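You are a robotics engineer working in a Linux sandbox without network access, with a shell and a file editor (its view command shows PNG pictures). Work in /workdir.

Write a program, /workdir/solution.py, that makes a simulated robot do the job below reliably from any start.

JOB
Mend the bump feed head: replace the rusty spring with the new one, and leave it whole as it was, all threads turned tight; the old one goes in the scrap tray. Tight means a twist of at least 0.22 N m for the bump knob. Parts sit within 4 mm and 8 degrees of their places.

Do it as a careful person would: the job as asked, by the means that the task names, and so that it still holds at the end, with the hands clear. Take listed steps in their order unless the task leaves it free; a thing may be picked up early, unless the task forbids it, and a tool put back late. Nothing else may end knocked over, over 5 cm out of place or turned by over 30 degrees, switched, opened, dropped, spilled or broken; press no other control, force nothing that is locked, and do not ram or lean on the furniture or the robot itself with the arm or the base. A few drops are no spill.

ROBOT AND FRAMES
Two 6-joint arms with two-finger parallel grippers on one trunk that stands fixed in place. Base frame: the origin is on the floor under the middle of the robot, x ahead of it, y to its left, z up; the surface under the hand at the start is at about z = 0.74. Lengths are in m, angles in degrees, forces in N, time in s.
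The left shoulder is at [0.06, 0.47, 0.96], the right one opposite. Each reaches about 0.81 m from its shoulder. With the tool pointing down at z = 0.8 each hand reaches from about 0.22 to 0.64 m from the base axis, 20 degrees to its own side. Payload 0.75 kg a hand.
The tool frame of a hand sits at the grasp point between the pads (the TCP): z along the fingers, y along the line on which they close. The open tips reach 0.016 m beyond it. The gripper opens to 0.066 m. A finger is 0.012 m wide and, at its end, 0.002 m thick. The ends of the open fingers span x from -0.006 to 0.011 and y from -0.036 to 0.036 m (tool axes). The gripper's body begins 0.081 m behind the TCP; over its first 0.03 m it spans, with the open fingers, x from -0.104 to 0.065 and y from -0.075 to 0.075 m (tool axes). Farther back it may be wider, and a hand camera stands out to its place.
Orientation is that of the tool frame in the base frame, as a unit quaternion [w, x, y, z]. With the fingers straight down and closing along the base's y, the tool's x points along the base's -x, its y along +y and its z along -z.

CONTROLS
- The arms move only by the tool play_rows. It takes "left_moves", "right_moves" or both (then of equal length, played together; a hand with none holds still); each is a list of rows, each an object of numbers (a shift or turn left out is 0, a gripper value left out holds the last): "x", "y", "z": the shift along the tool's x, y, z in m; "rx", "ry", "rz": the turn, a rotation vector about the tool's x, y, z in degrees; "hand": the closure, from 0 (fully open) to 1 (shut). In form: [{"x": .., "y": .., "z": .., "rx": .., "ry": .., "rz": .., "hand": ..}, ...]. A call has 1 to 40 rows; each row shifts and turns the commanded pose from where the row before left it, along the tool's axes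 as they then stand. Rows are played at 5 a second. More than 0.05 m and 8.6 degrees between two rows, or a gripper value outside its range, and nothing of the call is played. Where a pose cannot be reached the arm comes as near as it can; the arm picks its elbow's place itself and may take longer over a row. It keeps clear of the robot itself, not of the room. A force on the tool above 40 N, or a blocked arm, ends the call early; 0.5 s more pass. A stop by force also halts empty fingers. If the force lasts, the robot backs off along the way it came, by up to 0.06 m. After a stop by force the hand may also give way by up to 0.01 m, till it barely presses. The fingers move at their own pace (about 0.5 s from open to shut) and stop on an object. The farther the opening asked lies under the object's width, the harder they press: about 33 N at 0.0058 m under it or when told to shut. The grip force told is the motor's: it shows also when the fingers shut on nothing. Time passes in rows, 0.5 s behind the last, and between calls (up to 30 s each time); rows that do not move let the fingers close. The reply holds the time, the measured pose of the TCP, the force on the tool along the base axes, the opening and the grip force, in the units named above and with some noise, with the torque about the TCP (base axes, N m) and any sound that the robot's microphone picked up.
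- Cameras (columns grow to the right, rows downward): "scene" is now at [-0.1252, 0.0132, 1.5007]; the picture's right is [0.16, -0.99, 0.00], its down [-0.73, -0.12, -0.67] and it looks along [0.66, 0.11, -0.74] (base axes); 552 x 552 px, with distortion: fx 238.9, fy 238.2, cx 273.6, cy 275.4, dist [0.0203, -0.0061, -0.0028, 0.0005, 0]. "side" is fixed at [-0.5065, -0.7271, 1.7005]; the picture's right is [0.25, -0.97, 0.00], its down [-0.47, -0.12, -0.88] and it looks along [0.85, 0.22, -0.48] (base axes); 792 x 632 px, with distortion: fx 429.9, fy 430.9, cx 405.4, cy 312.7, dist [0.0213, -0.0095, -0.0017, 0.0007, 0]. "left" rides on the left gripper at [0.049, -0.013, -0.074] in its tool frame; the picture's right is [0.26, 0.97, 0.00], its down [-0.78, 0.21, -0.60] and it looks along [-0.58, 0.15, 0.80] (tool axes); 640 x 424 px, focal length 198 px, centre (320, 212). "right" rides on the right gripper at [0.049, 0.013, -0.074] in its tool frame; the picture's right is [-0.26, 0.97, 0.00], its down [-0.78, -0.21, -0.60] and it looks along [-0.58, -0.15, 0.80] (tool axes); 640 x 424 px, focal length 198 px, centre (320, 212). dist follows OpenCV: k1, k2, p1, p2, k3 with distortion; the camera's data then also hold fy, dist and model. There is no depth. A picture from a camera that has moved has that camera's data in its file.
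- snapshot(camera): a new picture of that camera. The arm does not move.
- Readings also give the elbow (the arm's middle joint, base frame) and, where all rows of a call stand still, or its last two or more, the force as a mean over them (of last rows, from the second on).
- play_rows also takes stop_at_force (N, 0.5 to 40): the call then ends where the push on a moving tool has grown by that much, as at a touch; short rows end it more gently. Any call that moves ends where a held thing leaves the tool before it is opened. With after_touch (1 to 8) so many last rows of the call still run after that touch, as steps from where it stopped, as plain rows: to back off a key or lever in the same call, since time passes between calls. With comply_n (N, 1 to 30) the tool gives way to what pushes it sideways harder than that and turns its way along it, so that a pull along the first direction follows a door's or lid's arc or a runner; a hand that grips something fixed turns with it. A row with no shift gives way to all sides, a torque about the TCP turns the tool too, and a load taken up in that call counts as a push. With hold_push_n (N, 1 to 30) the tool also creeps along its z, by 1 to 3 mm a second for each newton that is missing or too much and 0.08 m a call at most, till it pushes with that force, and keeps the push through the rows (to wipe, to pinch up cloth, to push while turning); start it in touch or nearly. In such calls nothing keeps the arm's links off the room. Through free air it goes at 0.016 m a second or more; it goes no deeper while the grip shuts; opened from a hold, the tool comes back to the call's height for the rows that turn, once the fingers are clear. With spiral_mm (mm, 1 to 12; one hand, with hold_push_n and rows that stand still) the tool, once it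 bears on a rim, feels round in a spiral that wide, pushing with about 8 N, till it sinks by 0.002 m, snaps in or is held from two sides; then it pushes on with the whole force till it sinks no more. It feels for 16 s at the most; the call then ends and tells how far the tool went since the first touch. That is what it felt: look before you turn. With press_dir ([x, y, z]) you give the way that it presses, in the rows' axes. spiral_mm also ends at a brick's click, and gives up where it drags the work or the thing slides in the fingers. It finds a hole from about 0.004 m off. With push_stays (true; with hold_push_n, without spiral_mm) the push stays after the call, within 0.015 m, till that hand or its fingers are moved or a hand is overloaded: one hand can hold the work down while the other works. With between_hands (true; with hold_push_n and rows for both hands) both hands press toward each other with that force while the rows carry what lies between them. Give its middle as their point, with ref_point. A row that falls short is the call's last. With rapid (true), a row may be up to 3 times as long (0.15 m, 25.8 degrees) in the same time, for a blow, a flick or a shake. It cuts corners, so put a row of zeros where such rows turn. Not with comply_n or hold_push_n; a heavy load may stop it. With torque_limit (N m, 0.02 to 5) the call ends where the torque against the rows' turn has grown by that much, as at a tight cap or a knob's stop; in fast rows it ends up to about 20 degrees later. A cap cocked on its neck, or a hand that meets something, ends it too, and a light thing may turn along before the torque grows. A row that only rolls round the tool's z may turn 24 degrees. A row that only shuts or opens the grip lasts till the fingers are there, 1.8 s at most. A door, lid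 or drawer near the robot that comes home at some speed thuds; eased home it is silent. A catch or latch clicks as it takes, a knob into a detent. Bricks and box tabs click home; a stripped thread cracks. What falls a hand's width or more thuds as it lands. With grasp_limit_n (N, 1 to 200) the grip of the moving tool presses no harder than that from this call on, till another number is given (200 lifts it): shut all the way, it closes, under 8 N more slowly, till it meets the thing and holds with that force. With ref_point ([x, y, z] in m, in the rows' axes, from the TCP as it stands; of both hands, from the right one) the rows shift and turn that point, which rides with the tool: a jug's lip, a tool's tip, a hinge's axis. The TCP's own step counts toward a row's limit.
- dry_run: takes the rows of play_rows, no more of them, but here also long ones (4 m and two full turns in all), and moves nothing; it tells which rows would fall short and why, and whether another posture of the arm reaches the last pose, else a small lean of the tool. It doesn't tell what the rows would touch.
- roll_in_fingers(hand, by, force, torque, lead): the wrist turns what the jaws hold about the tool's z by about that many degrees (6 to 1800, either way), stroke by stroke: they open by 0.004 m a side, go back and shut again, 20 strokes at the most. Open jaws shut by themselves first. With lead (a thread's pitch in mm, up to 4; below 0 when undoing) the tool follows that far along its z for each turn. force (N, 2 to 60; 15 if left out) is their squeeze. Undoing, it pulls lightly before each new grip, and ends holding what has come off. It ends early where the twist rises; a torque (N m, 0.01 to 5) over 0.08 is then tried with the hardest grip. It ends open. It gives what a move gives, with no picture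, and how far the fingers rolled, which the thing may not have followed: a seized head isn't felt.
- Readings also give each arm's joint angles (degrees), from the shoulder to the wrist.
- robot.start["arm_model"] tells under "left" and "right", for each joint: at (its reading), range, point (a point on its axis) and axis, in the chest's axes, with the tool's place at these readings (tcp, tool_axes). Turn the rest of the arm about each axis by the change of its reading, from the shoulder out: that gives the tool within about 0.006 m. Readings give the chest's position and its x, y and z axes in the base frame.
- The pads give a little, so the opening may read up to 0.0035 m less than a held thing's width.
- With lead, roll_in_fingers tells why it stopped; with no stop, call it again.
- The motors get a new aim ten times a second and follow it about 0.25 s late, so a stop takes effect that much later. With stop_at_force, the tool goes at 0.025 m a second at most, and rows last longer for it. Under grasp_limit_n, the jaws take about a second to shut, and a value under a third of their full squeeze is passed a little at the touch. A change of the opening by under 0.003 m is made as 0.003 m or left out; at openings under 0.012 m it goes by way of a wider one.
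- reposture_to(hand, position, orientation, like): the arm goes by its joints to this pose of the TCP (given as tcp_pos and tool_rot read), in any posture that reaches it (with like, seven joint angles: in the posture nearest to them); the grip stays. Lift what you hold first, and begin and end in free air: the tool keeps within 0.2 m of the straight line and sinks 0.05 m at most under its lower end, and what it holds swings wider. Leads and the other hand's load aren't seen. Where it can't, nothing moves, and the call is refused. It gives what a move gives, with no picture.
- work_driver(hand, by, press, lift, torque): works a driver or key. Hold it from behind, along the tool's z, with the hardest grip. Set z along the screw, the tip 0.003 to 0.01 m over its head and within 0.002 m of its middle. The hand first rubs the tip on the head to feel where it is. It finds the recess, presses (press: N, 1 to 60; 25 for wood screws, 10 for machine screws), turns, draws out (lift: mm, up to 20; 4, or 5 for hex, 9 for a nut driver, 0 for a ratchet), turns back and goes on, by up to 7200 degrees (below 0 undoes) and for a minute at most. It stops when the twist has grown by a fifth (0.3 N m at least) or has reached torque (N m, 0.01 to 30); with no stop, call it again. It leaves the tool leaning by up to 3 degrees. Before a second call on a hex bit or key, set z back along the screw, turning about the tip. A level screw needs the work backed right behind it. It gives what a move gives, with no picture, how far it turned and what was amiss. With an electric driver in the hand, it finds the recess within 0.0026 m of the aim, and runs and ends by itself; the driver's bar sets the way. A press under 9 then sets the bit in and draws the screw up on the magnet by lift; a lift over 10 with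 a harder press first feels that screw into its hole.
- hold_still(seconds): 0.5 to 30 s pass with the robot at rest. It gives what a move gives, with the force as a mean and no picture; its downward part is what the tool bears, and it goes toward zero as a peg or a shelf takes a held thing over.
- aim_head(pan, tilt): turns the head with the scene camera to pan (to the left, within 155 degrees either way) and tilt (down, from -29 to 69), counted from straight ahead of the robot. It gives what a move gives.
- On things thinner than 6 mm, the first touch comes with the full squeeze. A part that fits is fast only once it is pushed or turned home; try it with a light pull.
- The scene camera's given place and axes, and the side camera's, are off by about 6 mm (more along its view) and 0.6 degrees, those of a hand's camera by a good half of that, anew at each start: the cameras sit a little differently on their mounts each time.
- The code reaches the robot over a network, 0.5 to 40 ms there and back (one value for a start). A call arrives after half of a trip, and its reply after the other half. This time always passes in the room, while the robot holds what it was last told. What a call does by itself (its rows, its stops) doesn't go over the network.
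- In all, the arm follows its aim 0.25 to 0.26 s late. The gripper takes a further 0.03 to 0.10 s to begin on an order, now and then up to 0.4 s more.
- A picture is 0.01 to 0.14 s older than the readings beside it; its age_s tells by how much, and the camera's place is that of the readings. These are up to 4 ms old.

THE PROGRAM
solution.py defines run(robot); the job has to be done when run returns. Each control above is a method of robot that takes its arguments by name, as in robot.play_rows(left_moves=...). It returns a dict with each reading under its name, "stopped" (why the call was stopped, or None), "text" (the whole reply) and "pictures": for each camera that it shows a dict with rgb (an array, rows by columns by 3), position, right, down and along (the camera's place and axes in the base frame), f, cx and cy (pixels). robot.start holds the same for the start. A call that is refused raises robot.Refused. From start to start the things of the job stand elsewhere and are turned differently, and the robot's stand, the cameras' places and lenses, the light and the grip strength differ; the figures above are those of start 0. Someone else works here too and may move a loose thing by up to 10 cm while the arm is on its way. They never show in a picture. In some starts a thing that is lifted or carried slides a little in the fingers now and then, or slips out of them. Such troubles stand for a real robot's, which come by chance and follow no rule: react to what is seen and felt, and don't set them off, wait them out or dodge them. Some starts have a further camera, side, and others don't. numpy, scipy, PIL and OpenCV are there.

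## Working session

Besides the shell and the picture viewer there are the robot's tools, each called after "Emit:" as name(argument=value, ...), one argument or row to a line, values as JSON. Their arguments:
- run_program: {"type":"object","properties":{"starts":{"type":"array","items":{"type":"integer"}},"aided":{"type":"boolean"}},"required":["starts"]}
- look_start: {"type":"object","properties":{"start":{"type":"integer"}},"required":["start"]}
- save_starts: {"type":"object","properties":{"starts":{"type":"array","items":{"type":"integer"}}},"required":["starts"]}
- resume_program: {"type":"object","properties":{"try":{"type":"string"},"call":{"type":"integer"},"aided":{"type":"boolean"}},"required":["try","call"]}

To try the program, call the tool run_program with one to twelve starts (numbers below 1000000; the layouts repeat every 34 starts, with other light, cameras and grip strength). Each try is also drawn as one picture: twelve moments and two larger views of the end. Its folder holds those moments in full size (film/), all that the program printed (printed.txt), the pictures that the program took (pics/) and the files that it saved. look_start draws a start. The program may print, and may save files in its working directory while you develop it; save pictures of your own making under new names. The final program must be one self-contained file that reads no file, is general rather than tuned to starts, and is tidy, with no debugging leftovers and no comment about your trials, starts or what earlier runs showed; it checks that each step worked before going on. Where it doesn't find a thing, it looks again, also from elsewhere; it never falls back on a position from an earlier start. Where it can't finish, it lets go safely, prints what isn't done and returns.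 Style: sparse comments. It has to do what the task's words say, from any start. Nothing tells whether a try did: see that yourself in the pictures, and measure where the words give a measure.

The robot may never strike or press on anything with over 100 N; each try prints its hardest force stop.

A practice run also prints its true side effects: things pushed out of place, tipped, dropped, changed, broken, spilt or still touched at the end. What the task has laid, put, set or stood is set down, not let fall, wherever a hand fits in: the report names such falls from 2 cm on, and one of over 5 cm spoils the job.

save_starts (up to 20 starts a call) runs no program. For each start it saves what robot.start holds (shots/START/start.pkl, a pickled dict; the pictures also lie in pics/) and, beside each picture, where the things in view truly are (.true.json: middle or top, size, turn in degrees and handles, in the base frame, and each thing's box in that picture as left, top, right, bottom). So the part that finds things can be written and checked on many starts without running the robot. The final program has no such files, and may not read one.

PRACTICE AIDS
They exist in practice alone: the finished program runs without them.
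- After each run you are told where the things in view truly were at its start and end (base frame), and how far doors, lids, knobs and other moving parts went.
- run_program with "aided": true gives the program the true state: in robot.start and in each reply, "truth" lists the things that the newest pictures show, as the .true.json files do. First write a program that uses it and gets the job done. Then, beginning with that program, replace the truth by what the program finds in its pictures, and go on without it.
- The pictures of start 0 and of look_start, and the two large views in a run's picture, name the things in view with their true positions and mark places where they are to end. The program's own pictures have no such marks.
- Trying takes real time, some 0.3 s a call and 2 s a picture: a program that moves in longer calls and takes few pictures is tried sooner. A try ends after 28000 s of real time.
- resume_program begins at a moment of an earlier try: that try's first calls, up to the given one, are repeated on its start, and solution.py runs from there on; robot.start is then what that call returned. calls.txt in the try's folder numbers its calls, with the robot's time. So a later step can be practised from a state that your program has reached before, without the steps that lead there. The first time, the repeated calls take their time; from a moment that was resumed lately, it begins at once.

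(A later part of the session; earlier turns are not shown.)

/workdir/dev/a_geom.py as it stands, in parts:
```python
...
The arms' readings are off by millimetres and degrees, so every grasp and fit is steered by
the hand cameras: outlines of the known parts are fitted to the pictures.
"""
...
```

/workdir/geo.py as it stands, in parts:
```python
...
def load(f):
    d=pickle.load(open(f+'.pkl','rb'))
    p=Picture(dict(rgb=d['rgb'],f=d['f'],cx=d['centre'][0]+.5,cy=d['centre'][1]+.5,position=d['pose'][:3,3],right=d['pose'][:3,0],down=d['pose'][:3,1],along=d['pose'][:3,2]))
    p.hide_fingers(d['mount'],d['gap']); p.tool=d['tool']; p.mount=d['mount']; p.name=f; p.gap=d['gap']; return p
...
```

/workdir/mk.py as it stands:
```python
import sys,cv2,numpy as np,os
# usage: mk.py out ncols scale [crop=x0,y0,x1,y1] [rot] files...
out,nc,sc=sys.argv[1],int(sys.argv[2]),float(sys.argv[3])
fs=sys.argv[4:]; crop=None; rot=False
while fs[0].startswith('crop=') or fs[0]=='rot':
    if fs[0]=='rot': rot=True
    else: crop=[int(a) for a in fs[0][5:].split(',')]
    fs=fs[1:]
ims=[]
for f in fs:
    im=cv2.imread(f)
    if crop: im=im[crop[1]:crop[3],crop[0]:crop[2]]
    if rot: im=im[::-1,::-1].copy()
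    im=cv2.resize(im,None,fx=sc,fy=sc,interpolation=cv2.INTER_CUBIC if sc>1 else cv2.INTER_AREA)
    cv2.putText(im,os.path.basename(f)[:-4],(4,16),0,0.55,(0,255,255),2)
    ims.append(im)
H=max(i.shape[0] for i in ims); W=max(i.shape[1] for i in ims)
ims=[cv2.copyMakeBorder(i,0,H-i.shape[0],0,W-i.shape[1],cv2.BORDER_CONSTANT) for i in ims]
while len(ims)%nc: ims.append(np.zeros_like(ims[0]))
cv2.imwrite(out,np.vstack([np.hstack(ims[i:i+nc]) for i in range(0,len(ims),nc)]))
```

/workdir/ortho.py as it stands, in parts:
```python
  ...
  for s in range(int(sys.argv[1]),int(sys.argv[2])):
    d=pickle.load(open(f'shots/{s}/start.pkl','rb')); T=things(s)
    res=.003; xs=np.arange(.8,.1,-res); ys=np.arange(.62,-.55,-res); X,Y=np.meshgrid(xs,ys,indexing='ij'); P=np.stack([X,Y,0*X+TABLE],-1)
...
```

View /workdir/v/a.png

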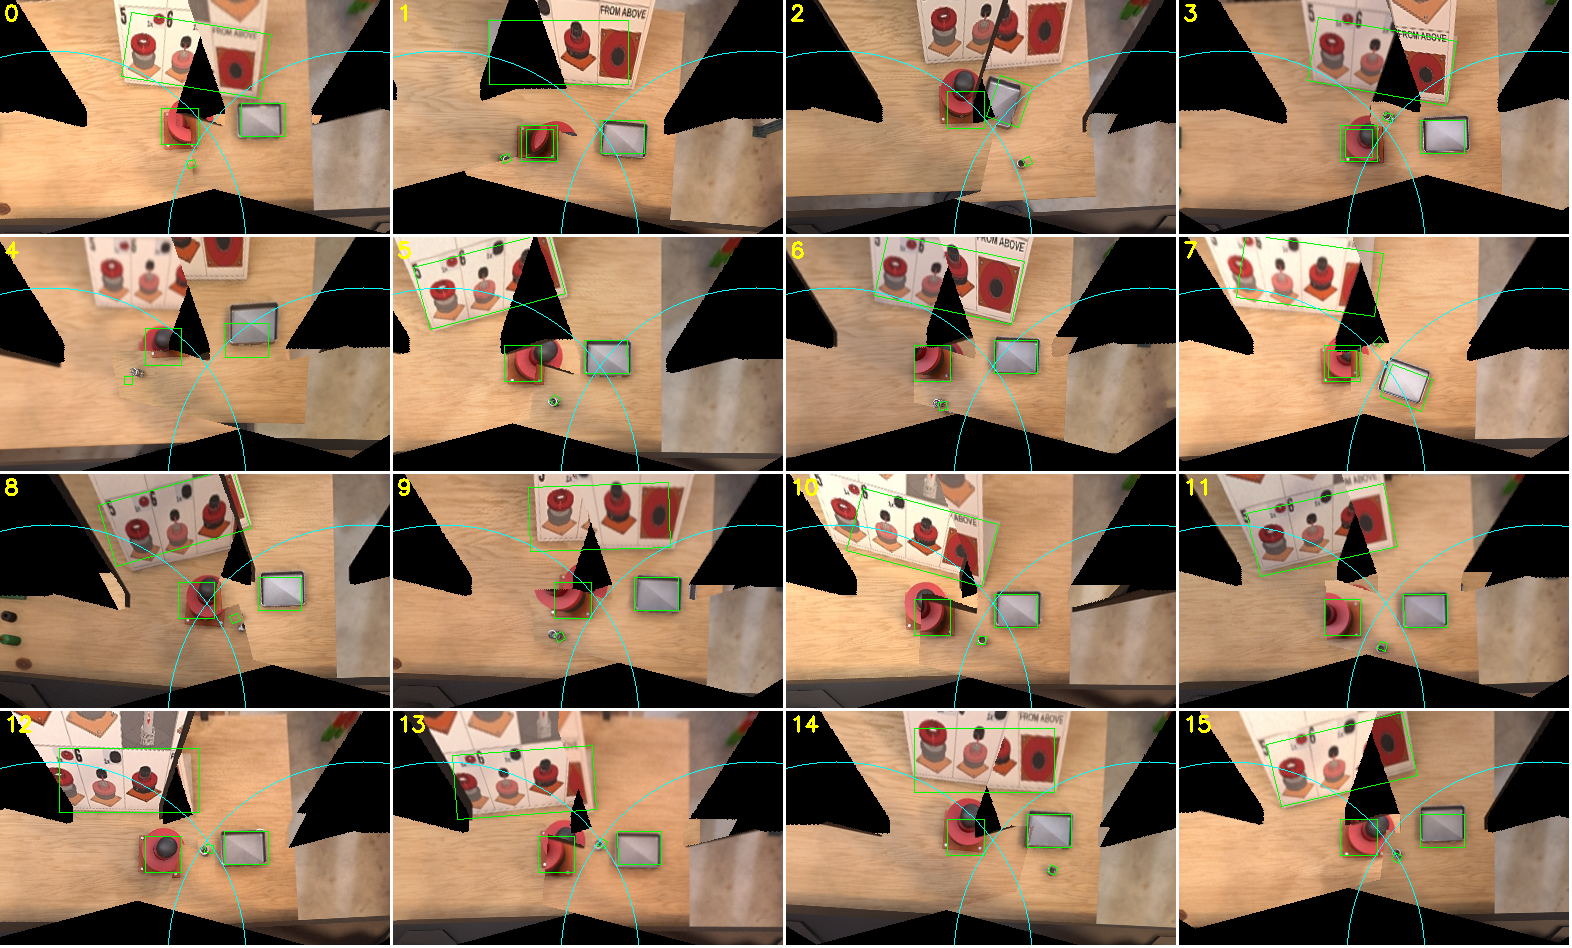

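View /workdir/v/b.png

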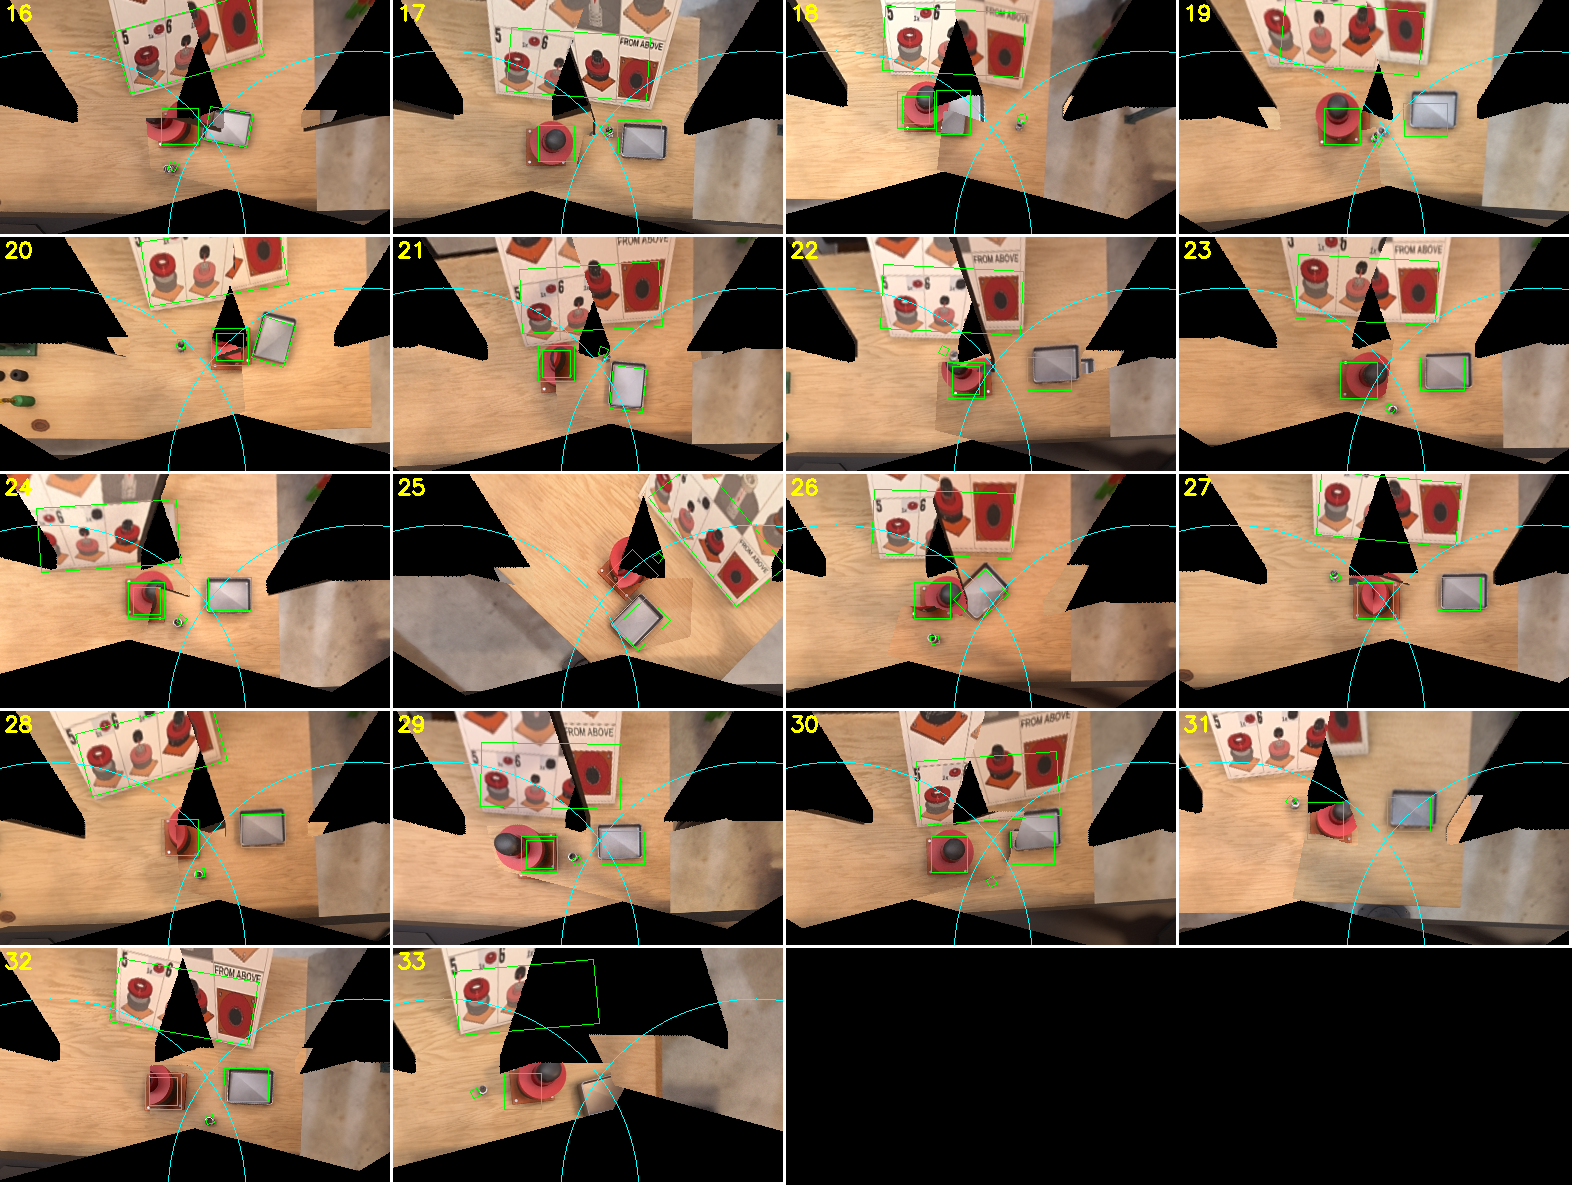

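```bash
cd /workdir && cat > an20.py <<'E'
import json,pickle,cv2,numpy as np
ims=[]
for s in range(34):
    d=pickle.load(open(f'shots/{s}/start.pkl','rb'))
    for side in ('left','right'):
        T=json.load(open(f'shots/{s}/pics/000_{side}.true.json'))['things']
        for t in T:
            if t['name']=='new spring' and 'box' in t:
                l,tp,r,b=t['box']; u,v=int((l+r)/2),int((tp+b)/2)
                im=cv2.copyMakeBorder(d['pictures'][side]['rgb'][:,:,::-1],24,24,24,24,0)[v:v+48,u:u+48]
                if im.shape[:2]!=(48,48): continue
                im=cv2.resize(im,None,fx=2.5,fy=2.5,interpolation=cv2.INTER_CUBIC); cv2.putText(im,f'{s}{side[0]}',(2,12),0,.45,(0,255,255),1); ims.append(im)
while len(ims)%12: ims.append(0*ims[0])
cv2.imwrite('v/a.png',np.vstack([np.hstack(ims[i:i+12]) for i in range(0,len(ims),12)]))
print(T[0])
E
python3 an20.py; python3 mk.py v/b.png 3 0.8 shots/4/pics/000_left.png shots/18/pics/000_right.png shots/25/pics/000_right.png shots/29/pics/000_right.png shots/33/pics/000_left.png shots/33/pics/000_right.png
```

```text
{'name': 'new spring', 'centre': [0.364, 0.372, 0.753], 'size': [0.024, 0.024, 0.026], 'yaw': 26.0, 'tilt': 0, 'foot_top_z': [0.74, 0.766]}
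```

View /workdir/v/a.png

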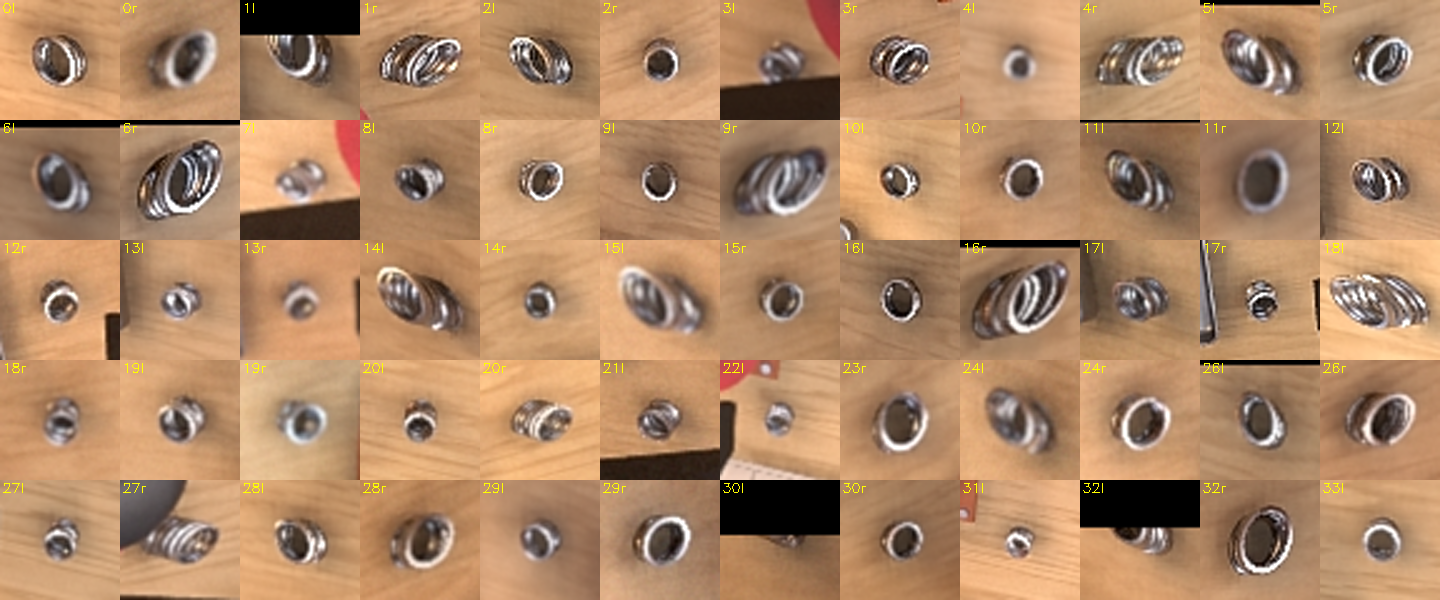

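View /workdir/v/b.png

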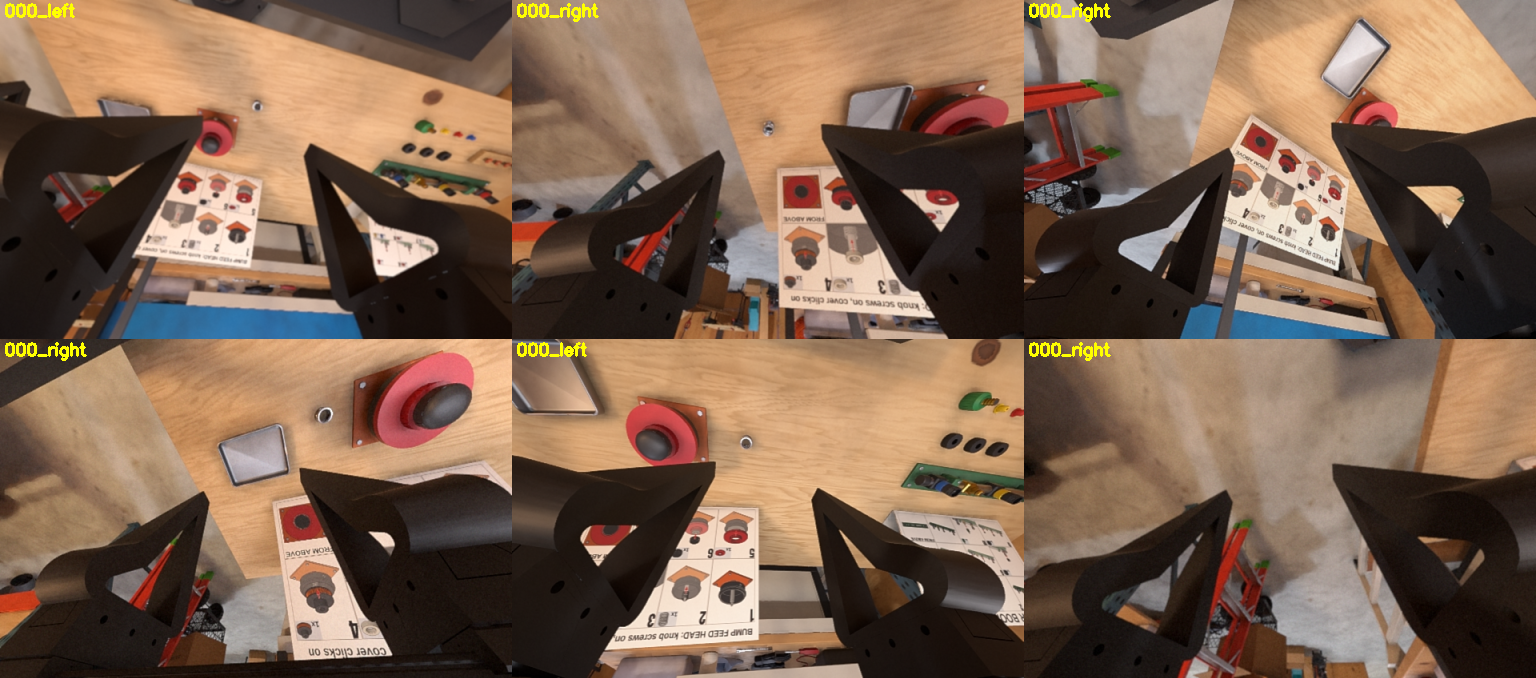

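```bash
cd /workdir && ls runs/013_start0 runs/011_start0 | head -60 | tr '\n' ' '; ls runs/013_start0/pics | tr '\n' ' ' | cut -c1-600; cat > an21.py <<'E'
import json,pickle,cv2,numpy as np,glob
fs=[f'shots/{s}/pics/000_{k}.png' for s,k in ((4,'left'),(18,'left'),(19,'right'),(33,'left'),(6,'left'))]+sorted(glob.glob('runs/013_start0/pics/*left.png'))[2:7:4]
rows=[]
for f in fs:
    im=cv2.imread(f)[:260]; L=np.log(cv2.GaussianBlur(im[:,:,::-1].astype(np.float32),(0,0),.8)+10)
    blue=L[...,2]-L[...,0]; red=(L[...,0]+L[...,2])/2-L[...,1]
    k=(blue<-.35)&(red<.15); b0,r0=np.median(blue[k]),np.median(red[k]); print(f,round(b0,2),round(r0,3))
    g=lambda a:cv2.cvtColor(np.clip(a*127+127,0,255).astype(np.uint8),cv2.COLOR_GRAY2BGR)
    rows.append(np.hstack([im,g((blue-b0)/.5),g((red-r0)/.25)]))
cv2.imwrite('v/a.png',cv2.resize(np.vstack(rows),None,fx=.8,fy=.8,interpolation=cv2.INTER_AREA))
E
python3 an21.py; cat dev/ex5.py dev/ex7.py | cut -c1-240
```

```text
runs/011_start0: calls.txt film film.png noring0.pkl noring0.png noring1.pkl noring1.png noring2.pkl noring2.png noring3.pkl noring3.png noring4.pkl noring4.png nospool0.pkl nospool0.png nospool1.pkl nospool1.png nospool2.pkl nospool2.png nospool3.pkl nospool3.png nospool4.pkl nospool4.png pics printed.txt ring_grip.pkl ring_grip.png ring_held103.pkl ring_held103.png ring_held118.pkl ring_held118.png ring_held133.pkl ring_held133.png ring_held148.pkl ring_held148.png ring_held150.pkl ring_held150.png ring_low.pkl ring_low.png ring_open.pkl ring_open.png ring_table0.pkl ring_table0.png ring_table1.pkl ring_table1.png solution.py spool_grip.pkl spool_grip.png spool_held105.pkl spool_held105.png spool_held120.pkl spool_held120.png spool_held135.pkl spool_held135.png spool_held150.pkl spool_held150.png spool_held175.pkl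 spool_held175.png spool_low.pkl 361_left.json 361_left.png 363_left.json 363_left.png 365_left.json 365_left.png 367_left.json 367_left.png 369_left.json 369_left.png 372_left.json 372_left.png 380_left.json 380_left.png 388_left.json 388_left.png 390_left.json 390_left.png 398_left.json 398_left.png 400_left.json 400_left.png 404_left.json 404_left.png 415_left.json 415_left.png 421_left.json 421_left.png 430_left.json 430_left.png 432_left.json 432_left.png 437_left.json 437_left.png 444_left.json 444_left.png 449_left.json 449_left.png 457_left.json 457_left.png 459_left.json 459_left.png 463_left.json 463_left.png 470_le
shots/4/pics/000_left.png -0.54 -0.013
shots/18/pics/000_left.png -0.47 -0.038
shots/19/pics/000_right.png -0.44 -0.037
shots/33/pics/000_left.png -0.53 -0.028
shots/6/pics/000_left.png -0.48 0.001
runs/013_start0/pics/365_left.png -0.6 -0.031
runs/013_start0/pics/380_left.png -0.6 -0.033

def stack(H, names): return [('housing',H)]+[(n,H@frame(UP*SEAT[n])) for n in names]
def run(robot):
    L, R = Arm(robot,'left'), Arm(robot,'right')
    c=[t for t in robot.start['truth'] if t['name']=='head cover'][0]['centre']
    H=frame([c[0],c[1],TABLE]); L.origin=H[:3,3]
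    L.mount,q=fit_mount(Picture(robot.start['pictures']['left']),L.given_mount,L.gap); print(L.mount[:3,3]*1e3,q)
    R.move(frame([.3,-.3,1.0],DOWN))
    at=lambda z,x=0,y=0,yaw=-45: frame(H[:3,3]+np.array([x,y,z])*MM,yawed(yaw)@DOWN)
    L.move(at(190,-20,20)); show(L,'go',at(190,-20,20))
    L.measure_friction(); print('slack',L.slack/DEG,'lag',L.lag/DEG)
    for i,T in enumerate([at(170,-20,20),at(150,0,0,0),at(150,0,0,-90),at(140)]):
        L.move(T); show(L,'go',T)
        pic=L.look(); f=L.locate(pic,stack(H,['cover','knob']),search=25 if i==0 else 0); print(f.quality,f.count,f.x*np.r_[[1e3]*3,[57.3]*3])
    L.move(at(120)); L.move(at(107)); print(L.settle(at(107),0.7,1.2)); show(L,'grasp',at(107))
    pic=L.look(); f=L.locate(pic,stack(H,['cover','knob'])); print(f.quality,f.count,f.x*np.r_[[1e3]*3,[57.3]*3]); overlay(pic,[f],'o0.png')
    L.set_gap(0.054); show(L,'gap',at(107))
    dump('state0.pkl',L,R,H)
    for k in range(3):
        r=robot.roll_in_fingers(hand='left',by=-360,force=30,lead=-1.5,torque=1.0)
        print(r['text']); print({k:v for k,v in r.items() if k not in ('text','pictures','truth') and not k.startswith('right')})
        L.take(r); show(L,'roll',at(107))
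        s=robot.snapshot(camera='left'); truth(s)

def run(robot):
    L,R,H=restore('/workdir/runs/008_start0/state3.pkl',robot)
    at=lambda z,x=0,y=0,yaw=-45: frame(H[:3,3]+np.array([x,y,z])*MM,yawed(yaw)@DOWN)
    for stroke in range(4,12):
        spin(L,-150-L.q[5]/DEG,22)
        T=at(108+stroke,.7,.5,yaw=yaw_of(L.pose))
        L.settle(T,1.2,1.5)
        L.set_gap(0); show(L,'shut',T)
        spin(L,300,20); show(L,f'spin',T)
        z=L.pose[2,3]
        nudge(L,[0,0,15]); show(L,'pull',T)
        truth(robot.snapshot(camera='left'),'knob')
        if L.pose[2,3]-z>5*MM: break
        nudge(L,[0,0,-15]); L.set_gap(0.066)
    L.move(at(150,yaw=yaw_of(L.pose)));  spin(L,-L.q[5]/DEG,22)
    L.move(at(150)); keep(L.look(),'knob_held',L)
    L.move(at(150,-100,100)); keep(L.look(),'knob_held2',L)
    L.move(at(35,-100,100)); keep(L.look(),'knob_held3',L)
    for z in (25,22,19,16,13,10):
        L.move(at(z,-100,100)); show(L,f'z{z}')
    L.set_gap(0.066); show(L,'open')
    L.move(at(60,-100,100)); keep(L.look(),'knob_table',L); L.move(at(150,-100,100))
    for i,T in enumerate([at(170,-20,20),at(140,0,0,0),at(140,0,0,-90),at(140,-40,40),at(120)]):
        L.move(T); pic=L.look(); f=L.locate(pic,stack(H,['cover'])); print(f.quality,f.count,f.x*SC); keep(pic,f'noknob{i}',L)
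    truth(robot.snapshot(camera='left'))
    dump('state.pkl',L,R,H)
```

View /workdir/v/a.png

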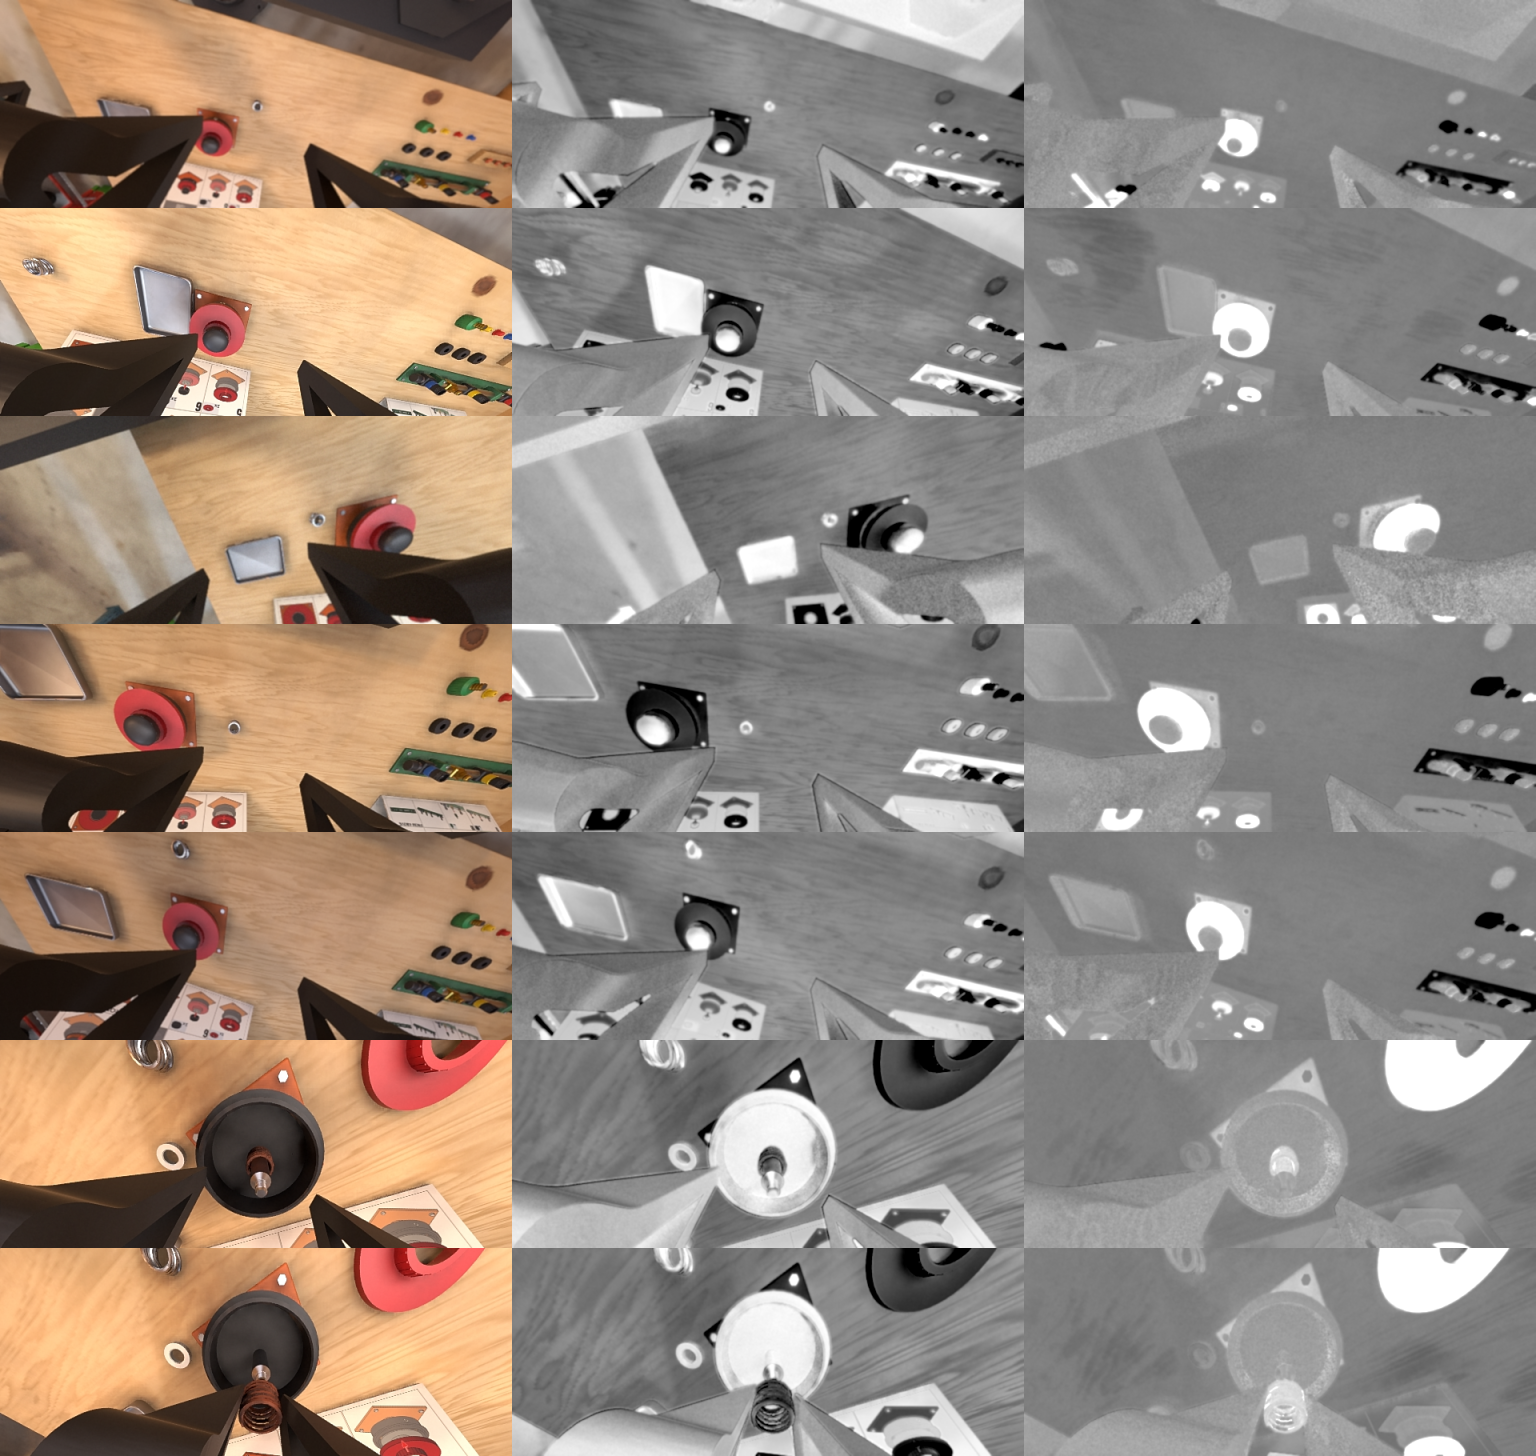

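```bash
cd /workdir && cat dev/ex11.py | cut -c1-220; grep -n "pop" -B6 -A3 runs/010_start0/printed.txt | cut -c1-160; python3 - <<'E'
import pickle
d=pickle.load(open('shots/0/start.pkl','rb'))
m=d['arm_model']['left']; print(m['range'], m['point'], m['axis'], m['tcp'], m['at'])
d=pickle.load(open('shots/33/start.pkl','rb')); print(d['right_tool_rot'],d['right_joint angles'],d['left_joint angles'])
import numpy as np
print(np.array([[pickle.load(open(f'shots/{s}/start.pkl','rb'))[k+'_joint angles'] for k in ('left','right')] for s in range(34)]).reshape(-1,7).min(0))
print(np.array([[pickle.load(open(f'shots/{s}/start.pkl','rb'))[k+'_joint angles'] for k in ('left','right')] for s in range(34)]).reshape(-1,7).max(0))
print(d['arm_model']['right']['axis'])
E
```

```text
def run(robot):
    L0,R0,H=restore('/workdir/runs/011_start0/state.pkl',robot)
    J=Job.__new__(Job); J.robot=robot; J.arms=[L0,R0]; J.main,J.other=J.arms; L=L0
    for A in J.arms:
        A.goal=A.q; A.held=A.grip=None; A.slack=np.array([0.4, 0.8, 0.3, 0.15, 0.2, 0.6]) * DEG
        A.friction_doubt = np.array([np.diag([0.6 * DEG, 0.35 * s]) ** 2 for s in A.slack])
    J.head=H; J.stack=['old spring']
    J.loose={n:frame([x,y,TABLE]) for n,x,y in (('knob',.319,.178),('cover',.41,.249),('spool',.311,.298),('ring',.375,-.011),('spring',.308,.045))}
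    at=lambda z,x=0,y=0,yaw=-45: frame(H[:3,3]+np.array([x,y,z])*MM,yawed(yaw)@DOWN)
    for T in (at(150,-20,20),at(125),at(150),at(125)):
        L.move(T); show(L,'go',T); pic=J.look(L)
    print(L.slack/DEG*10,L.lag/DEG*10)
    L.set_gap(.042); L.move(at(95)); pic=J.look(L); T,q=J.fit(L,pic,'old spring',J.seat('old spring'),spread([1.5,1.5,1],2)); print(T[:3,3]*1e3,q); shot(pic,'old')
    J.grasp(L,'old spring',J.seat('old spring'),-45)
    for k in range(3):
        T=raised(L.true_pose(L.goal),27); L.move(T,step=.008,free=False); show(L,'lift',T)
    pic=J.look(L); J.check_grip(L,pic); shot(pic,'old_held')
    J.set_down(L,(.28,-.03)); truth(robot.snapshot(camera='left'),'rusty')
    for name in ('spring','ring','spool','cover'):
        J.pick(L,name,-45)
        above=J.over_stud(L)
        gate={'spring':94,'ring':94,'spool':74,'cover':84}[name]
        L.move(above(gate+6),step=.008); L.move(above(gate)); show(L,'gate',above(gate))
        pic=J.look(L); J.check_grip(L,pic); shot(pic,'gate_'+name)
        dump(f'state_{name}.pkl',J); print('CALL t',L.reply['t'])
        J.lower(L,SEAT[name]-8,5)
        truth(robot.snapshot(camera='left'),{'spring':'new'}.get(name,name),'ring')
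        if J.foot(L)>SEAT[name]+3 or name=='cover': break
        J.release(L); J.stack.append(name)
    print(L.slack/DEG*10,L.lag/DEG*10)
    dump('state.pkl',J)
1-grasp l t210 p [420.8  80.2  87.7] err [ 0.8  0.2 -0.8 -0.3 -0.3] F [ 1.2 -0.7  2.3] Tz 0.04 gap 66.0 0  ['stops so far: 1, the hardest at 40 N']
2-shut l t211 p [420.6  80.1  87.3] err [ 0.6  0.1 -1.2 -0.4 -0.3] F [ 2.  -0.3  3.5] Tz 0.14 gap 51.7 33  ['stops so far: 1, the hardest at 40 N']
3-pull l t212 p [420.5  80.2  87.3] err [ 0.5  0.2 -1.2 -0.3 -0.3] F [ 0.8 -0.2  1.6] Tz 0.09 gap 51.7 33  ['stops so far: 1, the hardest at 40 N']
4-pull l t213 p [420.5  80.2  87.4] err [ 0.5  0.2 -1.1 -0.3 -0.3] F [ 0.8 -0.4 -5.7] Tz 0.07 gap 51.7 33  ['stops so far: 1, the hardest at 40 N']
5-pull l t213 p [420.2  80.2  87.5] err [ 0.2  0.2 -1.  -0.3 -0.3] F [  0.7  -0.2 -10.2] Tz 0.11 gap 51.7 32  ['stops so far: 1, the hardest at 40 N']
6-pull l t214 p [420.1  80.2  87.6] err [ 0.1  0.2 -0.9 -0.2 -0.2] F [  0.9  -0.1 -12.8] Tz 0.13 gap 51.7 33  ['stops so far: 1, the hardest at 40 N']
7:pull l t215 p [418.7  82.2  94.9] err [-1.3  2.2  6.4  0.7  0.4] F [ 0.  -0.7 -4.4] Tz -0.01 gap 51.7 33  ['heard: pop', 'stops so far: 1, the hardest at 40 N
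8-pull l t216 p [418.8  82.3  96.5] err [-1.2  2.3  8.   0.8  0.5] F [ 2.1 -2.1 -5.6] Tz 0.03 gap 51.7 33  ['stops so far: 1, the hardest at 40 N']
9-   truth wound spool [0.42, 0.081, 0.805] [0.082, 0.082, 0.05] -90.0 0 [0.78, 0.83]
10-   truth head cover [0.418, 0.082, 0.82] [0.109, 0.109, 0.027] -90.0 0 [0.807, 0.834]
[[-175.0, 175.0], [-104.0, 70.0], [0.0, 0.0], [2.0, 178.0], [-175.0, 175.0], [-105.0, 126.0], [-175.0, 175.0]] [[0.06, 0.47, -0.0481], [0.06, 0.47, 0.0], [0.06, 0.47, 0.0], [0.1156, 0.4042, 0.2935], [0.2446, 0.2515, 0.297], [0.3091, 0.1751, 0.2987], [0.3076, 0.1768, 0.194]] [[0.0, 0.0, -1.0], [0.764, 0.6453, 0.0], [0.0, 0.0, 0.0], [0.764, 0.6453, 0.0], [-0.6452, 0.7639, -0.0174], [0.764, 0.6453, -0.0002], [0.0139, -0.0162, 0.9998]] [0.3064, 0.1783, 0.099] [49.82, 5.12, 0.01, 83.88, 0.01, 92.22, 49.67]
[-0.008, 0.003, 1.0, 0.0] [-0.1, -3.7, 0.0, 99.3, 0.0, 85.4, 0.3] [17.5, -14.3, 0.0, 109.7, -0.1, 85.6, 17.3]
[ -0.1 -14.3   0.   25.8  -0.1  84.1   0.3]
[ 64.4  42.3   0.  109.7   0.2 113.3  63.8]
[[0.0, 0.0, 1.0], [0.0018, 1.0, 0.0], [0.0, 0.0, 0.0], [0.0018, 1.0, 0.0], [0.9953, -0.0018, -0.097], [0.0019, 1.0, 0.0004], [-0.0173, 0.0004, -0.9999]]
```

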